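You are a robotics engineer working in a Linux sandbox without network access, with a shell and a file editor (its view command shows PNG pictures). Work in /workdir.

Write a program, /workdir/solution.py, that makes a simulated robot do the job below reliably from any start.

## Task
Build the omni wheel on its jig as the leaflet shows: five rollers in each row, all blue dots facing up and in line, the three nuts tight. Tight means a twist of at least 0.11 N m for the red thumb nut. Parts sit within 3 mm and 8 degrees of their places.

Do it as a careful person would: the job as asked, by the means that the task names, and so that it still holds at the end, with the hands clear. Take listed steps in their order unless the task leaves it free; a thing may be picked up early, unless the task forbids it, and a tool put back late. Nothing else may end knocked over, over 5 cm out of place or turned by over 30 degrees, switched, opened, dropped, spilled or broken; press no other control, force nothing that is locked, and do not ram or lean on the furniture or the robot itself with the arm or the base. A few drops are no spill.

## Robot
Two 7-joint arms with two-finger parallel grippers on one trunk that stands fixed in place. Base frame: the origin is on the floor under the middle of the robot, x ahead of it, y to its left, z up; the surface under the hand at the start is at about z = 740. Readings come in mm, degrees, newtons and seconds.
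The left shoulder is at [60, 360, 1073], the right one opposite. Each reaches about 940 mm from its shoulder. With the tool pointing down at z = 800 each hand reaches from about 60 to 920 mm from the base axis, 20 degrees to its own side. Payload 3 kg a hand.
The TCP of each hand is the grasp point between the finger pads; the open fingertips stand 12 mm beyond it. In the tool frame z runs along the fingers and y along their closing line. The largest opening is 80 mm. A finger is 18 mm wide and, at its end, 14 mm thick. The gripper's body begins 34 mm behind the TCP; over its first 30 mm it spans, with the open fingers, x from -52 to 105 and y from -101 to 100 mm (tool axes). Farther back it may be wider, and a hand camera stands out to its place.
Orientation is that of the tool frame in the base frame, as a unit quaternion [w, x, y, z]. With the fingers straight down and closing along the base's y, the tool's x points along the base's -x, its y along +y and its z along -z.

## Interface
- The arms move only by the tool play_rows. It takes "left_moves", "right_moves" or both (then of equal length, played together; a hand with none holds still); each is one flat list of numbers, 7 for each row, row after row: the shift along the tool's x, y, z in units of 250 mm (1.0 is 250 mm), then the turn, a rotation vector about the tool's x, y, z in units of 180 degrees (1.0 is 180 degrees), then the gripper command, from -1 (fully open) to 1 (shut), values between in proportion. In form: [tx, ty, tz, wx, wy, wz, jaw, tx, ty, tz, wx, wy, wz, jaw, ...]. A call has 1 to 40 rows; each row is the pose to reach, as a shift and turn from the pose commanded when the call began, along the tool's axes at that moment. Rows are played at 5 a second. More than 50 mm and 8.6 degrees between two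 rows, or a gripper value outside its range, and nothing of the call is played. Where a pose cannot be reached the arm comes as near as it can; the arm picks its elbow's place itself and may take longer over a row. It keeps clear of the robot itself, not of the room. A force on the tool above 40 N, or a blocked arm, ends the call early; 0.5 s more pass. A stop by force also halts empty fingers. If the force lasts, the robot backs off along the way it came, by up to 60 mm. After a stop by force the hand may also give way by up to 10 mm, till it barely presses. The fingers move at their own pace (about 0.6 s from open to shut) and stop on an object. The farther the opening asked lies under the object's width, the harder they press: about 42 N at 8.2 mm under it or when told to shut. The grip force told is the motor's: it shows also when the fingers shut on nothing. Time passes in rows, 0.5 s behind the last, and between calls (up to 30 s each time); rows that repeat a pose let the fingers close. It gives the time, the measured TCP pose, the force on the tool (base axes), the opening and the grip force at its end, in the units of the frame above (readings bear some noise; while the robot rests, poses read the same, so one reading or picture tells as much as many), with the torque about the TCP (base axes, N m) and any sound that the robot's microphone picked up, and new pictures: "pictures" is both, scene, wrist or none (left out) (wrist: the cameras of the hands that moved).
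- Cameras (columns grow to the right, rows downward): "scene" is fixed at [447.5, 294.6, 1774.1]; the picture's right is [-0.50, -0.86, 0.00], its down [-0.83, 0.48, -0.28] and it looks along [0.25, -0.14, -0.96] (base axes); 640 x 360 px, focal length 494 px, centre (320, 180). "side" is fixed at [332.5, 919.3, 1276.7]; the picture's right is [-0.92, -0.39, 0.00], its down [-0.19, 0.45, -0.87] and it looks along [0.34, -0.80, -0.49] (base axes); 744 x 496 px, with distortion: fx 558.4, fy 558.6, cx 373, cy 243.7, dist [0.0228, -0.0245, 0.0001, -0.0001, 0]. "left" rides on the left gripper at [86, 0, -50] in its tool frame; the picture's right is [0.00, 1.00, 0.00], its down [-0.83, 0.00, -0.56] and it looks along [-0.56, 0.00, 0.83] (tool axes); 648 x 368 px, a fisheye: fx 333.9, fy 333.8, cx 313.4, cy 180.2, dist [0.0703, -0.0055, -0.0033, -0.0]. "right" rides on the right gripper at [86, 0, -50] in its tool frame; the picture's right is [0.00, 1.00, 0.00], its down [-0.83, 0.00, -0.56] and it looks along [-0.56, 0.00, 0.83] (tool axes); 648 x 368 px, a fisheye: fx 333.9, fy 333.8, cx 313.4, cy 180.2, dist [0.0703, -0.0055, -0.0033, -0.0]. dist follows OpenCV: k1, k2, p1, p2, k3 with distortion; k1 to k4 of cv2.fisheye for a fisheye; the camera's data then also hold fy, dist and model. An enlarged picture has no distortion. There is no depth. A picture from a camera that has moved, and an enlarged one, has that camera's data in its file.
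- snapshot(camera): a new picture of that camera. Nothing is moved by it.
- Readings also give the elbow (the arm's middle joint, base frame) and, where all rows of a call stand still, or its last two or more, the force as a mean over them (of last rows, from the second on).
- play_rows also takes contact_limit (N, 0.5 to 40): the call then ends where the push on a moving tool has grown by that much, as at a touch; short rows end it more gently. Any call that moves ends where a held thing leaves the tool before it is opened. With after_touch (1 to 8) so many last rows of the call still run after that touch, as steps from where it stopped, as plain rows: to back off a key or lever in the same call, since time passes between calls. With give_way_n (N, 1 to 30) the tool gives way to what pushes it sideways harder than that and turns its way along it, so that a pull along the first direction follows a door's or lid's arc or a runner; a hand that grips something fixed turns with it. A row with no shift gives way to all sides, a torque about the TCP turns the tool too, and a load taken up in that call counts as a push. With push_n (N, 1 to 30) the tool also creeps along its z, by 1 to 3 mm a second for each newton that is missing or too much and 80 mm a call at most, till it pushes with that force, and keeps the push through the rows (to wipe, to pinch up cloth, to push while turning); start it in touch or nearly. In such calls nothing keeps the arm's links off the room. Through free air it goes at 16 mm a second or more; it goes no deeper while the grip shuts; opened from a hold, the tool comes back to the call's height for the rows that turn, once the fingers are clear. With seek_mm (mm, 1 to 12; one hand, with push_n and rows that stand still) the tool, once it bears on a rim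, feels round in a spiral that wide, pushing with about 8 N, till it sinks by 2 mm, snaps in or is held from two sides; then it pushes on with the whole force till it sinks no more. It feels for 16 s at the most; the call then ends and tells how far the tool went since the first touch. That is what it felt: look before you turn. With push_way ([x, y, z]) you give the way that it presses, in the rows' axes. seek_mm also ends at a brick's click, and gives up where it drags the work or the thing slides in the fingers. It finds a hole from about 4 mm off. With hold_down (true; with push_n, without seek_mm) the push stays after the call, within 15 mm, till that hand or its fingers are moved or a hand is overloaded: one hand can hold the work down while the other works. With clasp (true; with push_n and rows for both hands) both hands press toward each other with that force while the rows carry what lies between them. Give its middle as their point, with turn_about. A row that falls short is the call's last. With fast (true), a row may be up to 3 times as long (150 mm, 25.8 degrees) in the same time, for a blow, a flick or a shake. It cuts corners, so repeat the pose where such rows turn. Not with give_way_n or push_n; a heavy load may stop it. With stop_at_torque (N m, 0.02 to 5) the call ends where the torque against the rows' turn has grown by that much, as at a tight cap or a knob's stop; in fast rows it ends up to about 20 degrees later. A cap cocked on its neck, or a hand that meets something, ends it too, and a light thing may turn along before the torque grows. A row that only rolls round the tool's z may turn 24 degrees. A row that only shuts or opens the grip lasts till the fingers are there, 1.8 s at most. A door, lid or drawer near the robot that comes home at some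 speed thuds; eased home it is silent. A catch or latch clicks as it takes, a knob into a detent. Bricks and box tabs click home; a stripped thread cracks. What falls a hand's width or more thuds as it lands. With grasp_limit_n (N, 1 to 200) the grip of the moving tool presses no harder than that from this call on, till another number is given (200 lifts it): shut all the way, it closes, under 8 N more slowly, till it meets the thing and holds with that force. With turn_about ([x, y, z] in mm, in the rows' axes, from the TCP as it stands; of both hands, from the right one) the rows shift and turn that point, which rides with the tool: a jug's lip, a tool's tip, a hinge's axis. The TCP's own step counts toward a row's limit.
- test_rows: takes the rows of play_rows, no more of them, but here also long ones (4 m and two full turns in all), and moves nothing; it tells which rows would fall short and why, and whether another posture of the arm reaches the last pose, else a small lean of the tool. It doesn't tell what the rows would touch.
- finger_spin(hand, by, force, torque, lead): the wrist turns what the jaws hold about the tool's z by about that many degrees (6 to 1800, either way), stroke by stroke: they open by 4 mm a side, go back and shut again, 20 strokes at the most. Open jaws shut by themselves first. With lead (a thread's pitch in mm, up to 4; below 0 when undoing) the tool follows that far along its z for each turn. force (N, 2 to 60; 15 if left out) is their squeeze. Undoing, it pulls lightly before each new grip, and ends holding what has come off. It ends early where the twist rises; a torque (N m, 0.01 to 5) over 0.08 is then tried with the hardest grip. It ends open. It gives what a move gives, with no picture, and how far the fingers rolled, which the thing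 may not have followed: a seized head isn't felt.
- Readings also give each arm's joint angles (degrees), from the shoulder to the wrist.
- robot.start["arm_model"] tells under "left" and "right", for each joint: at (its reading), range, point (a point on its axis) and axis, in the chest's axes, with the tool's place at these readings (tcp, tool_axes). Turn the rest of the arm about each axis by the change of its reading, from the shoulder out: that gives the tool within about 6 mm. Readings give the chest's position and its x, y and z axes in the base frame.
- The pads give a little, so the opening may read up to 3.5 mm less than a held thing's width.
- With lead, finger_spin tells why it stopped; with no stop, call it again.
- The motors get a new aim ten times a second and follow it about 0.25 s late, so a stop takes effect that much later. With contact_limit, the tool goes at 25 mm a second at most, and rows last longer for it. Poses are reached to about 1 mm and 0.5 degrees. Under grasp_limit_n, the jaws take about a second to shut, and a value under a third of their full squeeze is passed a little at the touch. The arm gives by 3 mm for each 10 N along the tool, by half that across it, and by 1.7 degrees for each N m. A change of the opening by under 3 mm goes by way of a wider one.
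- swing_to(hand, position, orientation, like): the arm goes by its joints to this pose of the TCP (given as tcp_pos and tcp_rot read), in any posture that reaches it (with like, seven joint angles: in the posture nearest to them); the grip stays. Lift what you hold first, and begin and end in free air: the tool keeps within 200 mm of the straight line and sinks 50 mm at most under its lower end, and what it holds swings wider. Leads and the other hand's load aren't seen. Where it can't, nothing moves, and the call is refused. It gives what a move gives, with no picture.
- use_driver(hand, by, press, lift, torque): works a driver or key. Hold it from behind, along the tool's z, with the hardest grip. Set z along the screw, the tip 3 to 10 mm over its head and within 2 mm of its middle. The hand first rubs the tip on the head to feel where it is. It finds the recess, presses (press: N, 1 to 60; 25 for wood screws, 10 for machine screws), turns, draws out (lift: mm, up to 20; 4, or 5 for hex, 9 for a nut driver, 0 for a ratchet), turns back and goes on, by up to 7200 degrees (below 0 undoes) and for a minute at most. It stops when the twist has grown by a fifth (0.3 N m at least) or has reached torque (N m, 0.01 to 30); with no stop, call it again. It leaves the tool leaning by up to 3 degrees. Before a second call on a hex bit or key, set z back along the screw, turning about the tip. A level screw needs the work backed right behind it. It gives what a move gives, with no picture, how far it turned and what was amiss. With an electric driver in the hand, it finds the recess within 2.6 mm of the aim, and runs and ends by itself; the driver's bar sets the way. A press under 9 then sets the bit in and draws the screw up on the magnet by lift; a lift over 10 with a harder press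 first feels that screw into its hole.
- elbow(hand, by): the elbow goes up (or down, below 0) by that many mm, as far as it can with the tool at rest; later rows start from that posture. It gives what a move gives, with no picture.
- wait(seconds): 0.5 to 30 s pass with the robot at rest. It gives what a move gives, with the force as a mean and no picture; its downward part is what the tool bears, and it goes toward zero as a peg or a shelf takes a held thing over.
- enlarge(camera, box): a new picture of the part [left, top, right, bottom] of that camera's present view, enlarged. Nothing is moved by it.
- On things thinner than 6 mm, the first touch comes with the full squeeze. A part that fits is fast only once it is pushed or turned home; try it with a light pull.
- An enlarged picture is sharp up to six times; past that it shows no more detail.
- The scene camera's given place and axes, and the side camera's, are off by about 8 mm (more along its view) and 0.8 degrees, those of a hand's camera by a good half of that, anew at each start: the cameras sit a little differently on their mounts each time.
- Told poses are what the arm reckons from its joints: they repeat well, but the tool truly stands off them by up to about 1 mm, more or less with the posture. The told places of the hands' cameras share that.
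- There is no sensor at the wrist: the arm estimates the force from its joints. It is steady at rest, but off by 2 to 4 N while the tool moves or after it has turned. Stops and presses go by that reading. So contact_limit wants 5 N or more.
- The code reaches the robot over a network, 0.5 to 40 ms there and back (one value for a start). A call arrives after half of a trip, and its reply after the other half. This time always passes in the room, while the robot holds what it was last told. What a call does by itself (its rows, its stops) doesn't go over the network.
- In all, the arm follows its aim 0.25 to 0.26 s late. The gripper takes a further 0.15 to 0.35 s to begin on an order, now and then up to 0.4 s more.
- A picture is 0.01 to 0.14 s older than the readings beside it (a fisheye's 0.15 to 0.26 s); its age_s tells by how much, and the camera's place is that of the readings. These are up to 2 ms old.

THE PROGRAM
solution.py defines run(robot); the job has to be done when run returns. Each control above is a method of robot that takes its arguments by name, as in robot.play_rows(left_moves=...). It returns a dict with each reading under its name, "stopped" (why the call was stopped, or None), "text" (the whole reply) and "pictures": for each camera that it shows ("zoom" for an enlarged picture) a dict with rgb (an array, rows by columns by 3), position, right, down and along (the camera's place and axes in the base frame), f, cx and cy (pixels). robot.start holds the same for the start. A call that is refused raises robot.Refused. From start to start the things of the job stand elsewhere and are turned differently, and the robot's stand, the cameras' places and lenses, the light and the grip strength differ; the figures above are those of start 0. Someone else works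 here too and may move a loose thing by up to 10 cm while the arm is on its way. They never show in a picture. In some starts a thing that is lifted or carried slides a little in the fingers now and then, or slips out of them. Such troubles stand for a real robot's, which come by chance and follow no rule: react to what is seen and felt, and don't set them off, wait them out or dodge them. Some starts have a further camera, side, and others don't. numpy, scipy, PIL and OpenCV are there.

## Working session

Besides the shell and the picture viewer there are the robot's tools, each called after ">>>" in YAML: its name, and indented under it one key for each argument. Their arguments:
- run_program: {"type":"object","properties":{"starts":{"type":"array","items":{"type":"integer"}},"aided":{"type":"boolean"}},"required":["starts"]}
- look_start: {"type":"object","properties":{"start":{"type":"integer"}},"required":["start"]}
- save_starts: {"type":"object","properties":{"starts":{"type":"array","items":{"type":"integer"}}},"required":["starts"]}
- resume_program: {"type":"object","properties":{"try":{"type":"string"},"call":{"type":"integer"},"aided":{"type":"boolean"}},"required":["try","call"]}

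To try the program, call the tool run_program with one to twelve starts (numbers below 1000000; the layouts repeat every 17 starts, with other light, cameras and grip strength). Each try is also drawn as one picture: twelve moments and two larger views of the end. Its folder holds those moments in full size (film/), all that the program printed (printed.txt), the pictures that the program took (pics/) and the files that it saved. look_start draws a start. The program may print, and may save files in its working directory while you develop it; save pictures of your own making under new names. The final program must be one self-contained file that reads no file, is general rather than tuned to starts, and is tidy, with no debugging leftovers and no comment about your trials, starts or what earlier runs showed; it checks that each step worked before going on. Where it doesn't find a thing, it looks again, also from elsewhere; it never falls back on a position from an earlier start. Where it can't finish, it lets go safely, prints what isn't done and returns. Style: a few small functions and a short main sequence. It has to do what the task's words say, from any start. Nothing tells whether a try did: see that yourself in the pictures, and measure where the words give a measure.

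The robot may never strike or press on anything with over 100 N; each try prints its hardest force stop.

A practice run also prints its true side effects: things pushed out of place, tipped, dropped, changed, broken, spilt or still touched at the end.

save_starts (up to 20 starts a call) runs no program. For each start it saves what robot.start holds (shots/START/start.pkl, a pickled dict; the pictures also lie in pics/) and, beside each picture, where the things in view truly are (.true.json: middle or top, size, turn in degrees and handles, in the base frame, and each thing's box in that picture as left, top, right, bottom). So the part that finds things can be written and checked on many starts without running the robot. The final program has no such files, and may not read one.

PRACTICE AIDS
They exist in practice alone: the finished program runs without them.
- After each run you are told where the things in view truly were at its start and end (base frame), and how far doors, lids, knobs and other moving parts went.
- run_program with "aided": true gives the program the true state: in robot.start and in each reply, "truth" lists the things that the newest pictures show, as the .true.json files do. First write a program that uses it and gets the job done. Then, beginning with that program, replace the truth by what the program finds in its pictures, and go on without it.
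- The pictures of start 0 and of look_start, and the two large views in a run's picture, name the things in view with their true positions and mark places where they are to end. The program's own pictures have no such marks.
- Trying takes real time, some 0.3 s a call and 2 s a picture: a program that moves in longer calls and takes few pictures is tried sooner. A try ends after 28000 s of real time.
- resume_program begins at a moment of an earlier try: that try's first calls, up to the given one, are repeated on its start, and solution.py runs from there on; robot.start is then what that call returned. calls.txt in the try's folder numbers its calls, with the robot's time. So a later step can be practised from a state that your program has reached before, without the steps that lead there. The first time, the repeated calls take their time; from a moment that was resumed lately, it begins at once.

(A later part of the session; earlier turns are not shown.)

```bash
cd /workdir/dev && cat p4_task.py dbg.py stop_nuts.py mk.sh load.py show.py
```

```text
# ---------------------------------------------------------------- finding the things

def grounded(bench, view, thing):
    """The thing, slid along the line of sight onto the floor if it seems to lie about there."""
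    gap = bench.over_floor(corners(thing))
    if abs(gap) > 0.012 * norm(place(thing.pose) - place(view.camera)):
        return thing
    return Thing(thing.part, moved_to(thing.pose, view.at_height(place(thing.pose), thing.pose[2, 3] - gap)))


def scan(bench, hand, floor=TABLE_Z + BOARD[2]):
    """Adds what the hand's camera shows from where it is to the loose things."""
    wide = hand.look_round()
    for shape, parts in ((SIDE, (MIDDLE, SIDE)), (ROLLER, (ROLLER,)), (NUT, (NUT,))):
        for near in candidates(wide, shape, floor) if any(map(bench.missing, parts)) else []:
            known = [thing for thing in bench.loose + bench.wheel() if (thing.part in PLATES) == (shape in PLATES)]
            seen = [wide.at_height(place(thing.pose), near[2]) for thing in known]
            if any(norm(near - point) < 0.7 * size(shape) for point in seen):
                continue
            view = hand.look_at(near, size(shape) + 20)
            thing = recognise(view, shape, near, 12)
            if thing and thing.part in parts and all(distance(other, place(thing.pose)[None]) > 3 for other in known):
                bench.loose.append(grounded(bench, view, thing))


def lookouts(bench):
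    """(point, distance, twist) for views that cover the table: its middle first, then hidden and outer places."""
    middle = [(-170, 330), (90, 330), (90, 100), (-170, 100), (-170, -100), (90, -100), (90, -330), (-170, -330)]
    outer = [(-170, -520), (90, -520), (210, -330), (-330, -330), (-330, 0), (-330, 330), (210, 330), (90, 520),
             (-170, 520)]
    views = [(x, y, 340, 0) for x, y in middle]
    views += [(60, y, 280, twist) for y, twist in product((-190, 0, 190), (-95, 95))]
    views += [(x, y, 340, 0) for x, y in outer] + [(x, y, 260, 40) for x, y in middle]
    return [(apply(bench.board, [x, y, 0]), distance, twist) for x, y, distance, twist in views]


def survey(bench, parts, first=()):
    """Looks over the table, from one place after another, till none of these parts is missing."""
    for point, distance, twist in [(point, 300, 0) for point in first] + lookouts(bench):
        if not any(map(bench.missing, parts)):
            break
        hand = min(bench.hands, key=lambda hand: norm(point - hand.shoulder) + 0.2 * norm(point - place(hand.aim)))
        hand.opening = 80
        travel(bench, hand, hand.viewpoint(point, distance, twist or -hand.bearing(point), 20))
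        scan(bench, hand)


def measure_wheel(bench, view, hidden=()):
    """Corrects the hub's pose by the top plate's outline; the hub has some play on its jig."""
    wheel = bench.wheel()
    level = max(i for i, thing in enumerate(wheel) if thing.part in PLATES)
    top = wheel[level]
    view = view.behind(apply(thing.pose, 1.08 * thing.part.hull) for thing in wheel[level + 1:] + list(hidden))
    pose = fit(view, top.part, top.pose, [2, 2, 1, 0.01, 0.01, 2])
    if likeness(view, top.part, pose) < 0.5:
        raise Setback("the wheel isn't where it was")
    bench.hub = pose @ inv(top.pose) @ bench.hub


def seat_error(bench, view, seat):
    """How the part in the view is shifted and turned from its seat; None if none is there."""
    thing = recognise(view, seat.part, place(bench.hub @ seat.pose), 8)
    if thing is None:
        return None
    errors = [to_numbers(inv(bench.hub @ seat.pose) @ thing.pose @ twin) for twin in seat.part.twins]
    return min(errors, key=lambda error: norm(error[3:]))


def check_seat(bench, view, seat):
    error = seat_error(bench, view, seat)
    limits = [2, 2, 8, 12, 12, 180] if seat.part is NUT else [2, 2, 1.8, 5, 5, 3]
    seat.filled = error is not None and bool(np.all(np.abs(error) < limits))


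def inspect(bench, hand, seats):
    """Looks at the wheel from above and notes which of these seats are filled."""
    hand.opening = 80
    travel(bench, hand, hand.viewpoint(place(bench.hub @ shift(z=seats[0].pose[2, 3])), 190, pitch=8))
    view = hand.look_at(place(bench.hub @ shift(z=seats[0].pose[2, 3])), 75)
    if seats[0].part in PLATES:
        check_seat(bench, view, seats[0])
    measure_wheel(bench, view)
    for seat in seats:
        if seat.part not in PLATES:
            check_seat(bench, hand.look_at(place(bench.hub @ seat.pose), size(seat.part) + 14), seat)


# ---------------------------------------------------------------- handling

def pick(bench, thing, seats):
    """Picks a loose thing up, after a fresh look from just over it; gives the hand."""
    seen_from = None
    for _ in range(4):
        way = way_to_pick(bench, thing, seats)
        if way is None:
            raise Setback(f"there is no room to grip the {thing.part.name}")
        hand, grip, tool = way
        if seen_from is hand and close(hand.aim, tool @ shift(z=-55), 12, 16):
            break
        hand.opening = grip.width + 11
        travel(bench, hand, tool @ shift(z=-55))
        view = hand.look_at(place(thing.pose), size(thing.part) + 25)
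        found = recognise(view, thing.part, place(thing.pose), 22)
        if found is None or found.part is not thing.part:
            bench.loose.remove(thing)
            raise Setback(f"the {thing.part.name} is no longer there")
        thing.pose, seen_from = grounded(bench, view, found).pose, hand
    else:
        raise Setback(f"the {thing.part.name} doesn't lie still")
    hand.opening = grip.width + 11
    over = tool @ shift(z=-32)
    hand.move(over)
    if hand.move(tool, 5, contact_limit=9):
        hand.settle(tool, 0.7)
    elif not close(hand.pose(), tool, 3.5, 3):
        bench.failed.append(tool)
        raise Setback(f"something is in the way at the {thing.part.name}")
    hand.set_fingers(0, grasp_limit_n=200 if thing.part in PLATES else 25)
    bench.loose.remove(thing)
    hand.grip, hand.load = grip, Thing(thing.part, inv(grip.pose))
    if not hand.holds():
        bench.failed.append(tool)
        raise Setback(f"the fingers missed the {thing.part.name}")
    if thing.part in PLATES:
        bench.posts.append((place(thing.pose), 31, -thing.part.thickness))
    if not hand.move(over, 12) or not hand.holds():
        raise Setback(f"the {thing.part.name} didn't come up")
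    return hand


def let_go(hand):
    hand.set_fingers(min(hand.grip.width + 9, 80))
    hand.load = None
    hand.move(hand.aim @ shift(z=-55), 14)


def put_down(bench, hand):
    """Lays the held thing where either hand can take it afresh."""
    way = way_to_put_down(bench, hand)
    if way is None:
        raise Setback(f"there is no room for the {hand.load.part.name}")
    tool, = way
    travel(bench, hand, shift(z=20) @ tool)
    hand.move(tool, 4, contact_limit=6)
    thing = Thing(hand.load.part, tool @ hand.load.pose)
    let_go(hand)
    view = hand.look_at(place(thing.pose), size(thing.part) + 25)
    found = recognise(view, thing.part, place(thing.pose), 22)
    if found:
        bench.loose.append(grounded(bench, view, found))


def measure_load(hand):
    """Sees how the held thing sits between the fingers."""
    part, tool = hand.load.part, hand.pose()
    view = hand.look_at(apply(tool, [20, 0, 5]), 65) if part in PLATES else hand.look_at(
        place(tool @ hand.load.pose), size(part) + 12)
    slack = {ROLLER: [5, 5, 5, 0.05, 0.01, 0.05], NUT: [5, 5, 5, 0.05, 3, 0.01]}.get(part, part.slack)
    for z, tilt, x in product((0, 3, 6, -3), (0, -8, 8), (0, -3, 3)):
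        pose = fit(view, part, tool @ shift(x, 0, z) @ turn(y=tilt) @ hand.load.pose, slack)
        if likeness(view, part, pose) > 0.78:
            hand.load.pose = inv(tool) @ pose
            return
    raise Setback(f"the {part.name} doesn't sit in the fingers as it should")


def line_up(bench, hand, seat, twin):
    """Brings the held part exactly over its seat; gives the tool pose that seats it."""
    measure_load(hand)
    held = hand.load.pose
    if seat.part is NUT and not close(held, inv(hand.grip.pose), 4, 7):
        raise Setback("the nut has slid in the fingers")
    if seat.part not in PLATES:
        view = hand.look_at(place(bench.hub @ shift(z=seat.pose[2, 3])), 72)
        measure_wheel(bench, view, [Thing(seat.part, hand.pose() @ held)])
        held = moved_to(inv(hand.grip.pose), place(held))
    goal = bench.hub @ seat.pose @ twin @ inv(held)
    over = shift(z=seat.hover - 4) @ goal
    hand.move(hand.aim @ inv(hand.pose()) @ over, 3)
    hand.settle(over, 0.3)
    return goal


def fit_part(bench, hand, seat, twin):
    """Carries the held part to its seat and lowers it in."""
    travel(bench, hand, shift(z=seat.hover) @ bench.hub @ seat.pose @ twin @ hand.grip.pose)
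    for _ in range(3):
        goal = line_up(bench, hand, seat, twin)
        hand.move(shift(z=goal[2, 3] + seat.drop - hand.pose()[2, 3]) @ hand.aim,
                  1.2 if seat.part is NUT else 2.5, contact_limit=9 if seat.part in PLATES else 6)
        if not hand.holds():
            raise Setback(f"the {seat.part.name} slipped out of the fingers")
        if hand.pose()[2, 3] - goal[2, 3] < (6.3 if seat.part is NUT else seat.drop + 2):
            return goal
        hand.move(shift(z=seat.hover) @ goal, 8)
    raise Setback(f"the {seat.part.name} doesn't go in")


def screw_down(bench, hand, seat):
    raise SystemExit


def fill_a_seat(bench, seats):
    """Fetches the nearest part for these seats and fits it, or else lays it where it can be taken better."""
    part = seats[0].part
    behind = bench.board @ shift(60)
    things = sorted((thing for thing in bench.loose if thing.part is part), key=lambda t: apart(t.pose, behind))
    thing = next((thing for thing in things if way_to_pick(bench, thing, seats)), None)
    if thing is None:
        bench.loose = []
        raise Setback(f"no {part.name} is within reach")
    hand = pick(bench, thing, seats)
    way = cheapest(ways_to_fit(bench, hand, hand.grip, seats),
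                   lambda seat, twin: turning(hand, bench.hub @ seat.pose @ twin @ hand.grip.pose))
    if way is None:
        put_down(bench, hand)
        return
    seat, twin = way
    fit_part(bench, hand, seat, twin)
    if part is NUT:
        screw_down(bench, hand, seat)
    let_go(hand)
    check_seat(bench, hand.look_at(place(bench.hub @ seat.pose), size(part) + 14), seat)
    if not seat.filled:
        raise Setback(f"the {part.name} doesn't sit right")


def active(bench):
    return max(bench.hands, key=lambda hand: apart(hand.aim, hand.home))


def recover(bench, seats):
    """After a setback: frees the hand, then sees what is on the wheel and where the rest lies."""
    hand = active(bench)
    here = np.r_[hand.aim[:2, 3], TABLE_Z]
    if hand.holds():
        put_down(bench, hand)
    elif hand.load:
        let_go(hand)
    if norm(here[:2] - bench.hub[:2, 3]) < 130:
        inspect(bench, hand, seats)
        scan(bench, hand, bench.hub[2, 3] + seats[0].pose[2, 3])
    survey(bench, (ROLLER, MIDDLE, SIDE, NUT), [here])


def do_step(bench, seats):
    """Fills the seats of one step and checks them all, with new tries after setbacks."""
    troubled = False
    for _ in range(10 + 4 * len(seats)):
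        try:
            if troubled:
                recover(bench, seats)
            troubled = False
            crowding = [thing for thing in bench.loose if thing.part is NUT and apart(thing.pose, bench.hub) < 122
                        and len(bench.wheel()) == 1 and way_to_pick(bench, thing, [])]
            if crowding:
                put_down(bench, pick(bench, crowding[0], []))
            elif not all(seat.filled for seat in seats):
                fill_a_seat(bench, [seat for seat in seats if not seat.filled])
            else:
                inspect(bench, active(bench), seats)
                if all(seat.filled for seat in seats):
                    return
                raise Setback(f"a {seats[0].part.name} has left its seat")
        except Setback as setback:
            print(f"Trying again: {setback}.")
            troubled = True
    raise Setback("too many tries have failed")


def get_ready(hands, seats):
    """Finds the hub, and makes both arms and their cameras agree on where it is."""
    for hand in hands:
        hand.opening = 80
        hand.move(hand.home, 45)
    first, rough = find_hub(hands)
    second, = (hand for hand in hands if hand is not first)
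    sightings = {first: calibrate(first, rough)}
    first.move(first.home, 45)
    sightings[second] = calibrate(second, sightings[first])
    hub = moved_to(sightings[first], np.r_[sightings[first][:2, 3], TABLE_Z + BOARD[2] + JIG])
    for hand, sighting in sightings.items():
        hand.offset = shift(*place(hub) - place(sighting))
        hand.aim = hand.offset @ hand.aim
    return Bench(hands, hub, seats)


def run(robot):
    hands, steps = [Hand(robot, "right"), Hand(robot, "left")], wheel_steps()
    try:
        bench = get_ready(hands, sum(steps.values(), []))
        survey(bench, (ROLLER, MIDDLE, SIDE, NUT))
        for name in list(steps):
            do_step(bench, steps[name])
            del steps[name]
        print("The wheel is built.")
    except Setback as setback:
        print(f"Stopped: {setback}. Not done: {', '.join(steps)}.")
    for hand in hands:
        hand.move(shift(z=hand.home[2, 3] - hand.aim[2, 3]) @ hand.aim)
        hand.move(hand.home, 45)


# ================= development hooks
import pickle as _pk, time as _tm, functools as _ft
np.set_printoptions(suppress=True,linewidth=200,precision=2)
_S=dict(t=0,n=0,r0=_tm.time())
def _log(*a): print(f"[{_S['t']:.0f}|{_tm.time()-_S['r0']:.0f}]",*a,flush=True)
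def _extra(r): return [l for l in r['text'].split('\n') if l.strip() and not l.startswith(('left_','right_','chest','t:','left joints','right joints','stops so far'))]
def _wrap(name,after=None,before=None,owner=None):
    f=getattr(owner,name) if owner else globals()[name]
    @_ft.wraps(f)
    def g(*a,**k):
        if before: before(*a,**k)
        r=f(*a,**k)
        if after: after(r,*a,**k)
        return r
    if owner: setattr(owner,name,g)
    else: globals()[name]=g
def _P(p): return np.r_[place(p),heading(p[:3,1])-90,angle_between(p[:3,2],[0,0,1])].round(1)
def _aplay(r,h,poses,**k):
    _S['t']=h.reading['t']; e=_extra(h.reading)
    if not r or e: _log('  play',h.name,r,'miss',to_numbers(inv(poses[-1])@h.pose()),'F',h.reading[h.name+'_force'],'w',h.width(),[x[:130] for x in e])
_wrap('play',_aplay,owner=Hand)
def _aview(v,h,pic):
    _S['n']+=1; pic['id']=_S['n']
    cv2.imwrite(f"v{_S['n']:03d}.png",pic['rgb'][:,:,::-1])
    _pk.dump(dict(pic={k:x for k,x in pic.items() if k!='rgb'},camera=v.camera,tool=h.pose(),w=h.width(),hand=h.name),open(f"v{_S['n']:03d}.pkl",'wb'))
_wrap('view',_aview,owner=Hand)
def _note(view,**k):
    with open('notes.pkl','ab') as f: _pk.dump(dict(id=view.picture['id'],**k),f)
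def _arec(r,view,part,near,radius):
    _note(view,kind='rec',part=part.name,near=near,radius=radius,found=r and (r.part.name,r.pose))
    _log('   rec v%d'%view.picture['id'],part.name,near.round(0),'->',*((r.part.name,_P(r.pose),round(likeness(view,r.part,r.pose),2)) if r else [None]))
_wrap('recognise',_arec)
_wrap('calibrate',lambda r,h,hub:_log('CAL',h.name,to_numbers(h.mount),_P(r)))
def _asurvey(r,b,*a,**k): _log('SURVEY missing',[b.missing(p) for p in (ROLLER,MIDDLE,SIDE,NUT)],'n',len(b.loose))
_wrap('survey',_asurvey)
def _apick(h,b,t,s): _log('PICKED',t.part.name,h.name,'grip',t.part.grips.index(h.grip),'w',h.width(),_P(h.aim),'J',h.reading[h.name+'_joint angles'])
_wrap('pick',_apick,lambda b,t,s:_log('PICK',t.part.name,_P(t.pose)))
_wrap('put_down',lambda r,b,h:_log('PUT',_P(h.aim)))
_wrap('measure_load',lambda r,h:_log('  load v%d'%_S['n'],to_numbers(h.grip.pose@h.load.pose)))
_wrap('measure_wheel',lambda r,b,v,*a:_log('  wheel v%d'%v.picture['id'],to_numbers(b.hub)[[0,1,2,5]]))
_wrap('line_up',lambda g,b,h,s,t:_log('  lined',to_numbers(inv(g)@h.pose())))
_wrap('fit_part',lambda g,b,h,s,t:_log('FITTED',s.part.name,b.seats.index(s),h.name,'twist',round(h.twist(h.aim)),to_numbers(inv(g)@h.pose()),'F',h.reading[h.name+'_force']))
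_wrap('seat_error',lambda e,b,v,s:_log('  SEAT',b.seats.index(s),e))
def _state(b,name):
    _pk.dump(dict(hub=b.hub,board=b.board,posts=b.posts,filled=[s.filled for s in b.seats],loose=[(t.part.name,t.pose) for t in b.loose],t=_S['t'],
      hands={h.name:dict(offset=h.offset,mount=h.mount,eye=h.eye,aim=h.aim,opening=h.opening,shoulder=h.shoulder,lens={k:(x if k!='rgb' else np.zeros((368,648,0))) for k,x in h.lens.items()},load=h.load and (h.load.part.name,h.load.pose,h.load.part.grips.index(h.grip))) for h in b.hands}),open(name+'.state','wb'))
_wrap('do_step',None,lambda b,s:(_state(b,'step%d'%b.seats.index(s[0])),_log('STEP',s[0].part.name)))
_ws=wheel_steps
_ds=do_step
def do_step(b,s):
    if s[0].part is NUT: raise Setback('stop before the nuts')
    return _ds(b,s)
#!/bin/sh
cd /workdir/dev; cat p1_vision.py p2_hand.py p3_plan.py p4_task.py "$@" > ../solution.py; python3 -m py_compile ../solution.py; wc -l ../solution.py
for _f in ('p1_vision','p2_hand','p3_plan','p4_task'): exec(compile(open(f'/workdir/dev/{_f}.py').read(),_f,'exec'))
import pickle,json,glob,sys,time,types
np.set_printoptions(suppress=True,linewidth=200,precision=2)
PART={p.name:p for p in (HUB,MIDDLE,SIDE,ROLLER,NUT)}
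def truth(s):
    T={}
    for f in glob.glob(f'/workdir/shots/{s%17}/pics/*.true.json'):
        for t in json.load(open(f))['things']: T[(t['name'],tuple(t['centre']))]=t
    return list(T.values())
def lv(run,i):
    d=pickle.load(open(f'/workdir/runs/{run}/v{i:03d}.pkl','rb')); p=dict(d['pic'],rgb=cv2.imread(f'/workdir/runs/{run}/v{i:03d}.png')[:,:,::-1])
    v=View(p,d['camera']).behind(apply(d['tool'],h) for h in finger_hulls(d['w'])); v.tool=d['tool']; v.w=d['w']; return v
def notes(run):
    out=[]
    with open(f'/workdir/runs/{run}/notes.pkl','rb') as f:
        while True:
            try: out.append(pickle.load(f))
            except EOFError: return out
def draw(v,items,k=1):
    im=cv2.resize(np.ascontiguousarray(v.picture['rgb'][:,:,::-1]),None,fx=k,fy=k,interpolation=cv2.INTER_CUBIC)
    for part,pose in items:
        P=apply(pose,outline(v,part,pose))[:,0]
        for u,s in zip(v.project(P),v.sees(P)):
            if np.all(np.abs(u)<5000): cv2.circle(im,tuple(int(x) for x in np.round(((u+.5)*k-.5)*16)),18,(0,255,0) if s else (255,0,255),-1,cv2.LINE_AA,4)
    return im
def sheet(ims,name='/tmp/a.png',cols=4,size=400):
    T=[]
    for im in ims:
        k=size/max(im.shape[:2]); im=cv2.resize(im,None,fx=k,fy=k,interpolation=cv2.INTER_AREA); t=np.zeros((size,size,3),np.uint8); t[:im.shape[0],:im.shape[1]]=im[:size,:size]; T.append(t)
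    cols=min(cols,len(T)); T+=[T[0]*0]*(-len(T)%cols)
    cv2.imwrite(name,np.vstack([np.hstack(T[i:i+cols]) for i in range(0,len(T),cols)]))
def P5(p): return np.r_[place(p),heading(p[:3,1])-90,angle_between(p[:3,2],[0,0,1])].round(1)
exec(open('/workdir/dev/load.py').read())
run=sys.argv[1]; N=notes(run); ims=[]
for i in map(int,sys.argv[3:]):
    im=draw(lv(run,i),[(PART[n['found'][0]],n['found'][1]) for n in N if n['id']==i and n.get('found')]); cv2.putText(im,str(i),(5,30),0,1,(0,255,255),2); ims.append(im)
sheet(ims,size=int(sys.argv[2]),cols=max(1,1600//int(sys.argv[2])))
```

```bash
cd /workdir/runs && ls; ls 010_start0 | grep -v '^v[0-9]' ; cut -c1-190 010_start0/printed.txt | head -150
```

```text
002_start0
003_start0
004_start1
004_start16
004_start5
005_start1
005_start5
006_start0
006_start1
006_start11
006_start13
006_start14
006_start3
006_start5
006_start6
006_start7
006_start9
007_start0
008_start0
009_start0
010_start0
010_start11
010_start3
010_start5
calls.txt
film
film.png
notes.pkl
pics
printed.txt
solution.py
step0.state
[8|9]    rec v2 side plate [751. -59. 774.] -> side plate [751.6 -58.7 773.1  -0.1   0.6] 1.0
[8|10]    rec v3 side plate [679. 130. 783.] -> hub [680.  131.5 781.3  -0.2   0.5] 0.92
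[11|14]    rec v4 hub [680. 131. 779.] -> hub [678.2 128.1 780.   -0.2   0.5] 0.89
[14|17]    rec v5 hub [680. 131. 779.] -> hub [677.8 130.2 781.9  -0.    0.7] 0.93
[17|21]    rec v6 hub [680. 131. 779.] -> hub [677.4 132.7 781.5  -0.1   0.5] 0.92
[20|24]    rec v7 hub [680. 131. 779.] -> hub [677.3 132.6 780.8  -0.1   0.5] 0.94
[23|28]    rec v8 hub [680. 131. 779.] -> hub [674.5 132.  781.2  -0.    0.4] 0.95
[25|32]    rec v9 hub [680. 131. 779.] -> hub [672.9 132.9 780.   -0.2   0.1] 0.84
[25|32] CAL right [ 0.23 -2.36  1.18  0.35 -0.23 -0.24] [675.8 130.6 778.1  -0.    0. ]
[34|39]    rec v10 hub [676. 131. 779.] -> hub [676.2 133.1 786.3  -0.2   0.5] 0.89
[36|43]    rec v11 hub [676. 131. 779.] -> hub [673.6 128.7 786.7  -0.3   0.7] 0.97
[39|47]    rec v12 hub [676. 131. 779.] -> hub [676.5 131.9 786.9  -0.3   0.6] 0.94
[42|50]    rec v13 hub [676. 131. 779.] -> hub [677.3 131.5 786.7  -0.2   0.7] 0.97
[45|55]    rec v14 hub [676. 131. 779.] -> hub [678.7 131.8 786.6  -0.2   0.6] 0.94
[48|58]    rec v15 hub [676. 131. 779.] -> hub [677.6 126.2 786.5  -0.2   0.4] 0.93
[48|58] CAL left [-2.66 -1.69  7.67  0.68  0.22 -0.22] [677.1 129.7 777.9   0.    0. ]
[52|66]    rec v17 roller [560. 152. 755.] -> roller [ 559.5  152.8  759.6 -210.4    0.1] 0.91
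[52|67]    rec v18 roller [617. 460. 755.] -> roller [613.2 459.7 760.4  67.    0.9] 0.94
[52|68]    rec v19 roller [626. 530. 755.] -> roller [628.3 530.6 751.9  67.9   0.5] 0.96
[52|69]    rec v20 roller [698. 464. 755.] -> roller [ 698.8  463.7  760.3 -238.4    0.6] 0.96
[52|71]    rec v21 roller [704. 358. 755.] -> None
[52|72]    rec v22 nut [492. 349. 755.] -> nut [491.7 348.3 753.9  -1.5  87.5] 0.89
[56|80]    rec v24 side plate [747. 322. 786.] -> middle plate [747.9 321.1 785.3  -0.    0.2] 0.99
[56|81]    rec v25 roller [635. 129. 755.] -> None
[56|83]    rec v26 roller [662. 191. 755.] -> None
[56|86]    rec v27 roller [692. 152. 755.] -> None
[56|88]    rec v28 roller [704. 366. 755.] -> None
[56|90]    rec v29 roller [710. 300. 755.] -> None
[56|92]    rec v30 roller [763. 384. 755.] -> None
[56|94]    rec v31 roller [779. 129. 755.] -> None
[56|96]    rec v32 roller [791. 326. 755.] -> None
[56|99]    rec v33 nut [704. 231. 755.] -> nut [703.4 236.4 760.   -0.    3.7] 0.95
[56|101]    rec v34 nut [731. 341. 755.] -> None
[63|110]    rec v36 roller [633. 141. 755.] -> None
[63|112]    rec v37 roller [651.  90. 755.] -> None
[63|114]    rec v38 roller [693. 165. 755.] -> None
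[63|116]    rec v39 roller [706. -77. 755.] -> None
[63|119]    rec v40 roller [708. 274. 755.] -> None
[63|120]    rec v41 roller [721. 123. 755.] -> None
[63|123]    rec v42 roller [733. -29. 755.] -> None
[63|125]    rec v43 roller [751. 283. 755.] -> None
[63|127]    rec v44 roller [751. 328. 755.] -> None
[63|129]    rec v45 roller [786. 112. 755.] -> roller [785.  111.6 760.1  52.9   0.6] 0.99
[63|131]    rec v46 roller [792. -51. 755.] -> None
[63|133]    rec v47 roller [897. -30. 755.] -> None
[63|136]    rec v48 roller [904. 300. 755.] -> None
[63|138]    rec v49 roller [915. 258. 755.] -> None
[63|141]    rec v50 roller [922. 138. 755.] -> None
[63|143]    rec v51 roller [933. 327. 755.] -> None
[63|145]    rec v52 roller [949. 262. 755.] -> None
[63|147]    rec v53 roller [964. 139. 755.] -> None
[63|148]    rec v54 roller [964. 297. 755.] -> None
[63|150]    rec v55 nut [700.  39. 755.] -> nut [700.2  42.9 759.   -0.    2. ] 0.94
[63|152]    rec v56 nut [969. 160. 755.] -> nut [991.8 153.5 728.4  -0.1  12.4] 0.65
[73|160]    rec v58 roller [459.  71. 755.] -> roller [460.4  67.2 751.7  39.1   0.2] 0.96
[73|161]    rec v59 roller [462. -28. 755.] -> roller [462.8 -31.4 753.6  84.1   1.5] 0.9
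[73|163]    rec v60 roller [592.  21. 755.] -> roller [ 591.4   23.   759.9 -262.9    1.3] 0.95
[73|165]    rec v61 roller [615. 134. 755.] -> None
[73|168]    rec v62 roller [660. 150. 755.] -> None
[73|170]    rec v63 roller [699. 356. 755.] -> None
[73|174]    rec v64 roller [700. 293. 755.] -> None
[78|188]    rec v66 roller [ 470. -133.  755.] -> roller [ 471.9 -137.3  750.6 -228.6    0.4] 0.91
[78|194]    rec v67 roller [615. 125. 755.] -> None
[78|198]    rec v68 roller [662. 109. 755.] -> None
[82|206]    rec v70 side plate [747. -59. 771.] -> side plate [747.7 -58.8 770.5   0.1   0.1] 1.0
[82|208]    rec v71 roller [ 633. -171.  755.] -> roller [ 633.8 -169.8  760.1 -246.7    1.1] 0.94
[82|210]    rec v72 roller [648. 107. 755.] -> None
[82|212]    rec v73 roller [648. 168. 755.] -> None
[82|214]    rec v74 roller [687. 177. 755.] -> None
[82|216]    rec v75 roller [696.  96. 755.] -> None
[82|219]    rec v76 roller [704. 285. 755.] -> None
[82|221]    rec v77 roller [708. -64. 755.] -> None
[82|225]    rec v78 roller [722. 135. 755.] -> None
[82|227]    rec v79 roller [737. -25. 755.] -> None
[82|230]    rec v80 roller [ 752. -105.  755.] -> None
[82|233]    rec v81 roller [761. 266. 755.] -> None
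[82|237]    rec v82 roller [789. -51. 755.] -> None
[82|241]    rec v83 roller [899. -22. 755.] -> None
[82|245]    rec v84 roller [909.  74. 755.] -> None
[82|245] SURVEY missing [0, 0, 0, 0] n 16
[82|245] STEP roller
[82|245] PICK nut [703.4 236.4 760.   -0.    3.7]
[90|253]    rec v85 nut [703. 236. 760.] -> nut [702.4 229.7 755.6   0.3   8.8] 0.98
[97|262] PICKED nut left grip 23 w 13.0 [704.  231.  796.2  30.  178.6] J [7.9, 41.5, 3.6, 100.5, -1.7, 38.8, 42.0]
[105|281]    rec v86 nut [457. 175. 746.] -> nut [457.2 176.  747.7  -0.1   6.7] 0.94
[105|281] PUT [467.6 170.1 809.8 -25.  170. ]
[105|281] PICK nut [700.2  42.9 759.   -0.    2. ]
[114|292]    rec v87 nut [700.  43. 759.] -> nut [700.6  37.6 754.9   0.2   9. ] 1.0
[116|296]    rec v88 nut [701.  38. 755.] -> nut [700.6  38.6 754.    0.    3.8] 0.95
[124|306]    rec v89 nut [701.  39. 754.] -> nut [699.8  39.2 755.2  -0.3   8.8] 0.96
[126|311]    rec v90 nut [700.  39. 755.] -> nut [698.9  39.5 755.2  -0.3   8. ] 0.94
Trying again: the nut doesn't lie still.
[128|316]   wheel v91 [675.7  130.65 778.44  -0.  ]
[128|318]    rec v92 roller [727. 131. 776.] -> None
[128|318]   SEAT 0 None
[128|320]    rec v93 roller [691. 179. 776.] -> None
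[128|320]   SEAT 1 None
[128|322]    rec v94 roller [634. 161. 776.] -> None
[128|322]   SEAT 2 None
[128|325]    rec v95 roller [634. 101. 776.] -> None
[128|325]   SEAT 3 None
[128|328]    rec v96 roller [691.  82. 776.] -> None
[128|328]   SEAT 4 None
[128|330] SURVEY missing [0, 0, 0, 0] n 16
[128|330] PICK nut [699.4  39.  754.5  -0.3   8. ]
[134|339]    rec v98 nut [699.  39. 754.] -> nut [699.1  39.5 755.1  -0.3   7.9] 0.95
[141|348] PICKED nut left grip 0 w 13.0 [695.5  42.7 794.6 -45.  172.1] J [9.6, 49.1, 18.9, 92.4, -20.7, 34.4, -7.2]
[147|363]   play left False miss [ 0.01 -0.08 -0.19  0.03  0.11 -0.2 ] F [0.0, 0.2, 0.7] w 13.0 ["stopped in row 7 (left hand): the force on the tool changed by as much as was asked; the com
[150|369]    rec v99 nut [397. 125. 746.] -> nut [397.9 125.4 746.9  -0.4   9.7] 0.99
[150|369] PUT [397.1 124.9 809.9 -34.7 179.9]
[150|369] PICK roller [785.3 111.3 759.4  52.9   0.6]
[154|377]    rec v100 roller [785. 111. 759.] -> roller [785.6 110.8 759.2  53.1   0. ] 1.0
[156|381]    rec v101 roller [786. 111. 759.] -> roller [785.7 110.7 759.5  53.    0.2] 1.0
[162|389] PICKED roller left grip 0 w 32.9 [790.6 117.5 806.4  53.  170. ] J [13.8, 64.6, 4.6, 55.2, 5.9, 63.8, 66.1]
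[165|393]   load v102 [ 0.06  0.37 -0.53  0.01  0.   -0.  ]
[165|394]   wheel v103 [675.64 130.53 778.68   0.03]
[171|400]   lined [  0.1    0.35 -14.78   0.12   0.    -0.09]
[173|402] FITTED roller 0 left twist 19 [ 0.5  -0.15 -1.18  0.12  0.   -0.09] F [0.4, 0.1, 0.8]
[176|406]    rec v104 roller [727. 131. 776.] -> roller [726.4 130.2 776.6   0.2   0.1] 0.88
[176|406]   SEAT 0 [-0.28 -0.33  0.62 -0.11  0.    0.15]
[176|407] PICK roller [ 559.6  152.6  759.4 -210.4    0.1]
[178|410]    rec v105 roller [560. 153. 759.] -> roller [ 557.   151.9  759.3 -210.7    0.1] 0.99
[186|418] PICKED roller left grip 0 w 33.2 [557.  152.  807.2 -30.7 179.9] J [5.3, 26.7, 16.0, 128.0, -15.4, 27.3, 2.7]
Trying again: the roller doesn't sit in the fingers as it should.
[201|445]    rec v107 roller [357.  -0. 752.] -> roller [364.1   2.8 756.1  40.8   0.2] 0.76
[201|445] PUT [ 356.5    0.   822.8 -140.5  180. ]
[206|456]   wheel v108 [675.84 130.45 778.67   0.  ]
[206|459]    rec v109 roller [727. 130. 776.] -> roller [726.4 130.5 776.4   0.1   0.2] 0.94
[206|459]   SEAT 0 [-0.47  0.06  0.47 -0.22  0.    0.07]
[206|461]    rec v110 roller [692. 179. 776.] -> None
[206|461]   SEAT 1 None
[206|464]    rec v111 roller [635. 160. 776.] -> None
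[206|464]   SEAT 2 None
[206|467]    rec v112 roller [635. 100. 776.] -> None
[206|467]   SEAT 3 None
[206|469]    rec v113 roller [692.  82. 776.] -> None
[206|469]   SEAT 4 None
[206|470] SURVEY missing [0, 0, 0, 0] n 15
[206|470] PICK roller [ 591.7   22.6  759.4 -262.9    1.3]
[212|476]    rec v115 roller [592.  23. 759.] -> roller [ 589.9   29.   764.6 -262.3    2.8] 0.79
Trying again: the fingers missed the roller.
[225|505]    rec v117 roller [590.  27. 755.] -> roller [ 590.3   25.1  759.4 -262.5    0.8] 0.92
[225|507]    rec v118 roller [659. 111. 755.] -> roller [638.8 104.6 779.7  36.2   1.8] 0.62
[225|510]    rec v119 roller [659. 173. 755.] -> None
[225|513]    rec v120 roller [711.  99. 755.] -> None
[225|515]    rec v121 roller [717. -70. 755.] -> None
[225|517]    rec v122 roller [755. -21. 755.] -> None
[225|517] SURVEY missing [0, 0, 0, 0] n 16
[225|518] PICK roller [638.8 104.6 779.7  36.2   1.8]
[231|525]    rec v123 roller [639. 105. 780.] -> None
```

```bash
cd /workdir/dev && python3 show.py 010_start0 400 85 87 89 90 99 106 107 115 118 56 104 109; grep -v -- '-> None' ../runs/010_start0/printed.txt | grep -v 'SEAT . None' | sed -n '85,210p' | cut -c1-170
```

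```text
[234|542] SURVEY missing [0, 0, 0, 0] n 15
[234|542] PICK roller [ 590.3   25.1  759.4 -262.5    0.8]
[240|550]    rec v131 roller [590.  25. 759.] -> roller [ 590.5   24.6  759.1 -262.4    0.1] 0.95
[246|558] PICKED roller left grip 0 w 32.9 [591.5  16.5 806.4 -82.4 170. ] J [12.5, 42.5, 24.5, 100.3, -31.8, 51.0, -28.0]
[250|566]   load v132 [-0.75  1.45  0.34  0.    0.   -0.  ]
[250|568]   wheel v133 [674.85 130.45 778.5   -0.31]
[256|580]   lined [  0.16  -0.24 -15.    -0.03  -0.19   0.34]
[258|586] FITTED roller 1 left twist -92 [ 0.19 -0.46 -0.5  -0.03 -0.19  0.34] F [0.1, -0.1, 0.2]
[261|594]    rec v134 roller [691. 179. 776.] -> roller [690.9 179.  776.5  72.3   0.2] 0.99
[261|594]   SEAT 1 [ 0.11 -0.01  0.64 -0.2   0.03  0.61]
[261|594] PICK roller [460.4  67.  751.4  39.1   0.2]
[270|610]    rec v135 roller [460.  67. 751.] -> roller [460.6  66.4 750.9  39.    0. ] 0.92
[278|622] PICKED roller right grip 0 w 33.2 [460.4  66.2 799.2  39.  180. ] J [35.9, 32.1, 10.4, 118.6, -11.2, 30.0, 15.6]
[281|630]   load v136 [ 0.67  0.47  0.12 -0.02  0.    0.01]
[281|632]   wheel v137 [675.77 130.76 778.7    0.01]
[286|647]   lined [ -0.11  -0.44 -14.76   0.09   0.16   0.01]
[288|653] FITTED roller 3 right twist -3 [ 0.13 -0.27 -0.96  0.09  0.16  0.01] F [0.6, 0.6, 2.4]
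[291|660]    rec v138 roller [635. 101. 776.] -> roller [635.2 101.1 777.   36.2   0.8] 0.91
[291|660]   SEAT 3 [-0.77  0.16  0.98 -0.79 -0.05  0.22]
[291|660] PICK roller [ 633.8 -170.4  759.4 -246.7    1.1]
[300|674]    rec v139 roller [ 634. -170.  759.] -> roller [ 632.2 -168.8  758.8 -246.     0.1] 0.91
[307|687] PICKED roller left grip 0 w 32.9 [ 631.9 -168.3  807.2  -66.   179.9] J [24.5, 69.3, 34.2, 55.5, -35.7, 64.1, -10.6]
[311|695]   load v140 [ 1.22  1.16 -0.31 -0.01  0.    0.01]
[311|696]   wheel v141 [675.72 130.26 779.14   0.08]
[314|700]   lined [ -0.11   0.08 -15.13  -0.19  -0.31  -0.17]
[316|702] FITTED roller 2 left twist -17 [ 0.1  -0.82 -0.73 -0.19 -0.31 -0.03] F [-0.8, 0.2, 0.5]
[319|707]    rec v142 roller [634. 160. 776.] -> roller [ 633.6  160.6  777.6 -216.     0.7] 0.86
[319|707]   SEAT 2 [ 0.94  0.16  1.13  0.73 -0.01 -0.05]
[319|707] PICK roller [463.1 -33.3 751.4  84.1   1.5]
[323|711]    rec v143 roller [463. -33. 751.] -> roller [462.1 -29.9 756.9  84.2   2.6] 0.76
Trying again: the fingers missed the roller.
[336|726]    rec v145 roller [468. -38. 755.] -> roller [469.9 -38.5 751.8  84.    0.8] 0.96
[336|726] SURVEY missing [0, 0, 0, 0] n 12
[336|726] PICK roller [470.  -38.5 751.4  84.    0.8]
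[344|734]    rec v146 roller [470. -38. 751.] -> roller [469.9 -38.  750.9  83.9   0. ] 0.99
[352|741] PICKED roller right grip 0 w 32.9 [469.9 -38.3 799.2  83.9 180. ] J [32.5, 24.5, 5.0, 132.3, -5.3, 23.1, -41.9]
[356|747]   load v147 [ 0.54 -0.54 -0.46 -0.04  0.    0.03]
[356|749]   wheel v148 [675.63 130.71 778.61  -0.01]
[361|755]   lined [ -0.19  -0.02 -14.78  -0.08  -0.07   0.17]
[363|758] FITTED roller 4 right twist 73 [-0.15 -0.12 -1.08 -0.08 -0.07  0.17] F [0.9, -0.3, -1.6]
[366|762]    rec v149 roller [691.  82. 776.] -> roller [ 691.6   82.   776.1 -251.8    0.2] 0.96
[366|762]   SEAT 4 [ 0.27  0.12  0.26  0.15 -0.02  0.21]
[369|766]   wheel v150 [675.98 130.64 778.64   0.05]
[369|767]    rec v151 roller [727. 131. 776.] -> roller [726.6 130.5 776.3   6.    6.7] 0.74
[369|767]   SEAT 0 [-0.37 -0.19  0.36  6.68  0.01  5.95]
[369|769]    rec v152 roller [692. 179. 776.] -> roller [690.9 179.  776.3  71.4   0.8] 0.8
[369|769]   SEAT 1 [-0.42  0.68  0.3  -0.76  0.04 -0.63]
[369|770]    rec v153 roller [635. 161. 776.] -> roller [ 634.3  159.6  777.2 -215.1    1.2] 0.75
[369|770]   SEAT 2 [-0.21  1.01  1.24  1.18  0.07  0.82]
[369|772]    rec v154 roller [635. 101. 776.] -> roller [635.  100.4 776.9  35.8   1.7] 0.9
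[369|772]   SEAT 3 [-0.11  0.32  0.99  1.67  0.04 -0.29]
[369|773]    rec v155 roller [692.  82. 776.] -> roller [ 691.3   81.9  777.1 -251.9    0.9] 0.85
[369|773]   SEAT 4 [ 0.05 -0.55  1.2  -0.91 -0.04  0.07]
Trying again: a roller has left its seat.
[372|776]   wheel v156 [675.92 130.74 778.76   0.06]
[372|777]    rec v157 roller [727. 131. 776.] -> roller [726.6 130.5 776.4   5.8   6.4] 0.74
[372|777]   SEAT 0 [-0.33 -0.33  0.3   6.4   0.01  5.68]
[372|778]    rec v158 roller [692. 179. 776.] -> roller [691.  179.  776.3  71.2   1. ] 0.8
[372|778]   SEAT 1 [-0.45  0.55  0.17 -0.97  0.04 -0.83]
[372|780]    rec v159 roller [635. 161. 776.] -> roller [ 634.3  159.7  777.1 -215.2    0.9] 0.76
[372|780]   SEAT 2 [-0.29  1.    1.06  0.94  0.05  0.74]
[372|781]    rec v160 roller [635. 101. 776.] -> roller [635.1 100.4 776.7  35.8   1.7] 0.94
[372|781]   SEAT 3 [-0.13  0.45  0.69  1.7   0.04 -0.3 ]
[372|783]    rec v161 roller [692.  82. 776.] -> roller [ 691.3   81.9  777.1 -251.9    0.9] 0.85
[372|783]   SEAT 4 [ 0.16 -0.53  1.09 -0.87 -0.03  0.09]
[372|788]    rec v165 roller [719. 126. 783.] -> roller [726.9 130.6 776.    7.5   8.6] 0.72
[372|789] SURVEY missing [0, 0, 0, 0] n 12
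[372|789] PICK roller [ 699.6  463.7  759.4 -238.4    0.6]
[384|797]    rec v167 roller [700. 464. 759.] -> roller [ 698.3  465.2  759.2 -237.6    0.4] 1.0
[391|804] PICKED roller left grip 0 w 32.9 [698.  465.2 807.2 -57.6 179.6] J [-21.6, 39.2, 13.0, 104.4, -13.6, 37.3, -58.2]
[395|811]   load v168 [ 1.16 -0.18  0.48 -0.04  0.    0.03]
[395|813]   wheel v169 [675.56 130.28 779.     0.07]
[397|815]   play left False miss [-2.14 -0.53 -6.68 -0.07 -0.34  0.01] F [-1.1, 1.5, 12.2] w 32.9 []
[400|822]   play left False miss [ 1.66 -0.33  5.25  0.14  0.25 -0.08] F [-3.0, 1.3, 3.0] w 32.9 []
[401|825]   lined [  0.42  -0.17 -13.47  -0.32  -0.23  -0.16]
[403|828]   play left False miss [ 0.82  0.21 -3.46 -0.36 -0.05  0.13] F [-1.2, -0.1, 2.5] w 32.9 ["stopped in row 6 (left hand): the force on the tool changed by as much
[404|831]   load v170 [ 1.43  0.04  0.31 -0.08  0.    0.06]
Trying again: the wheel isn't where it was.
[414|843]    rec v172 roller [448.  49. 752.] -> roller [ 448.6   50.2  751.4 -218.7    0.2] 0.98
[414|843] PUT [446.5  50.  822.8 -38.7 180. ]
Trying again: the wheel isn't where it was.
Trying again: the wheel isn't where it was.
Trying again: the wheel isn't where it was.
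Trying again: the wheel isn't where it was.
Trying again: the wheel isn't where it was.
Trying again: the wheel isn't where it was.
Trying again: the wheel isn't where it was.
Trying again: the wheel isn't where it was.
Trying again: the wheel isn't where it was.
Trying again: the wheel isn't where it was.
Trying again: the wheel isn't where it was.
Trying again: the wheel isn't where it was.
Trying again: the wheel isn't where it was.
Trying again: the wheel isn't where it was.
Trying again: the wheel isn't where it was.
Trying again: the wheel isn't where it was.
Stopped: too many tries have failed. Not done: lower rollers, middle plate, upper rollers, side plate, nuts.
```

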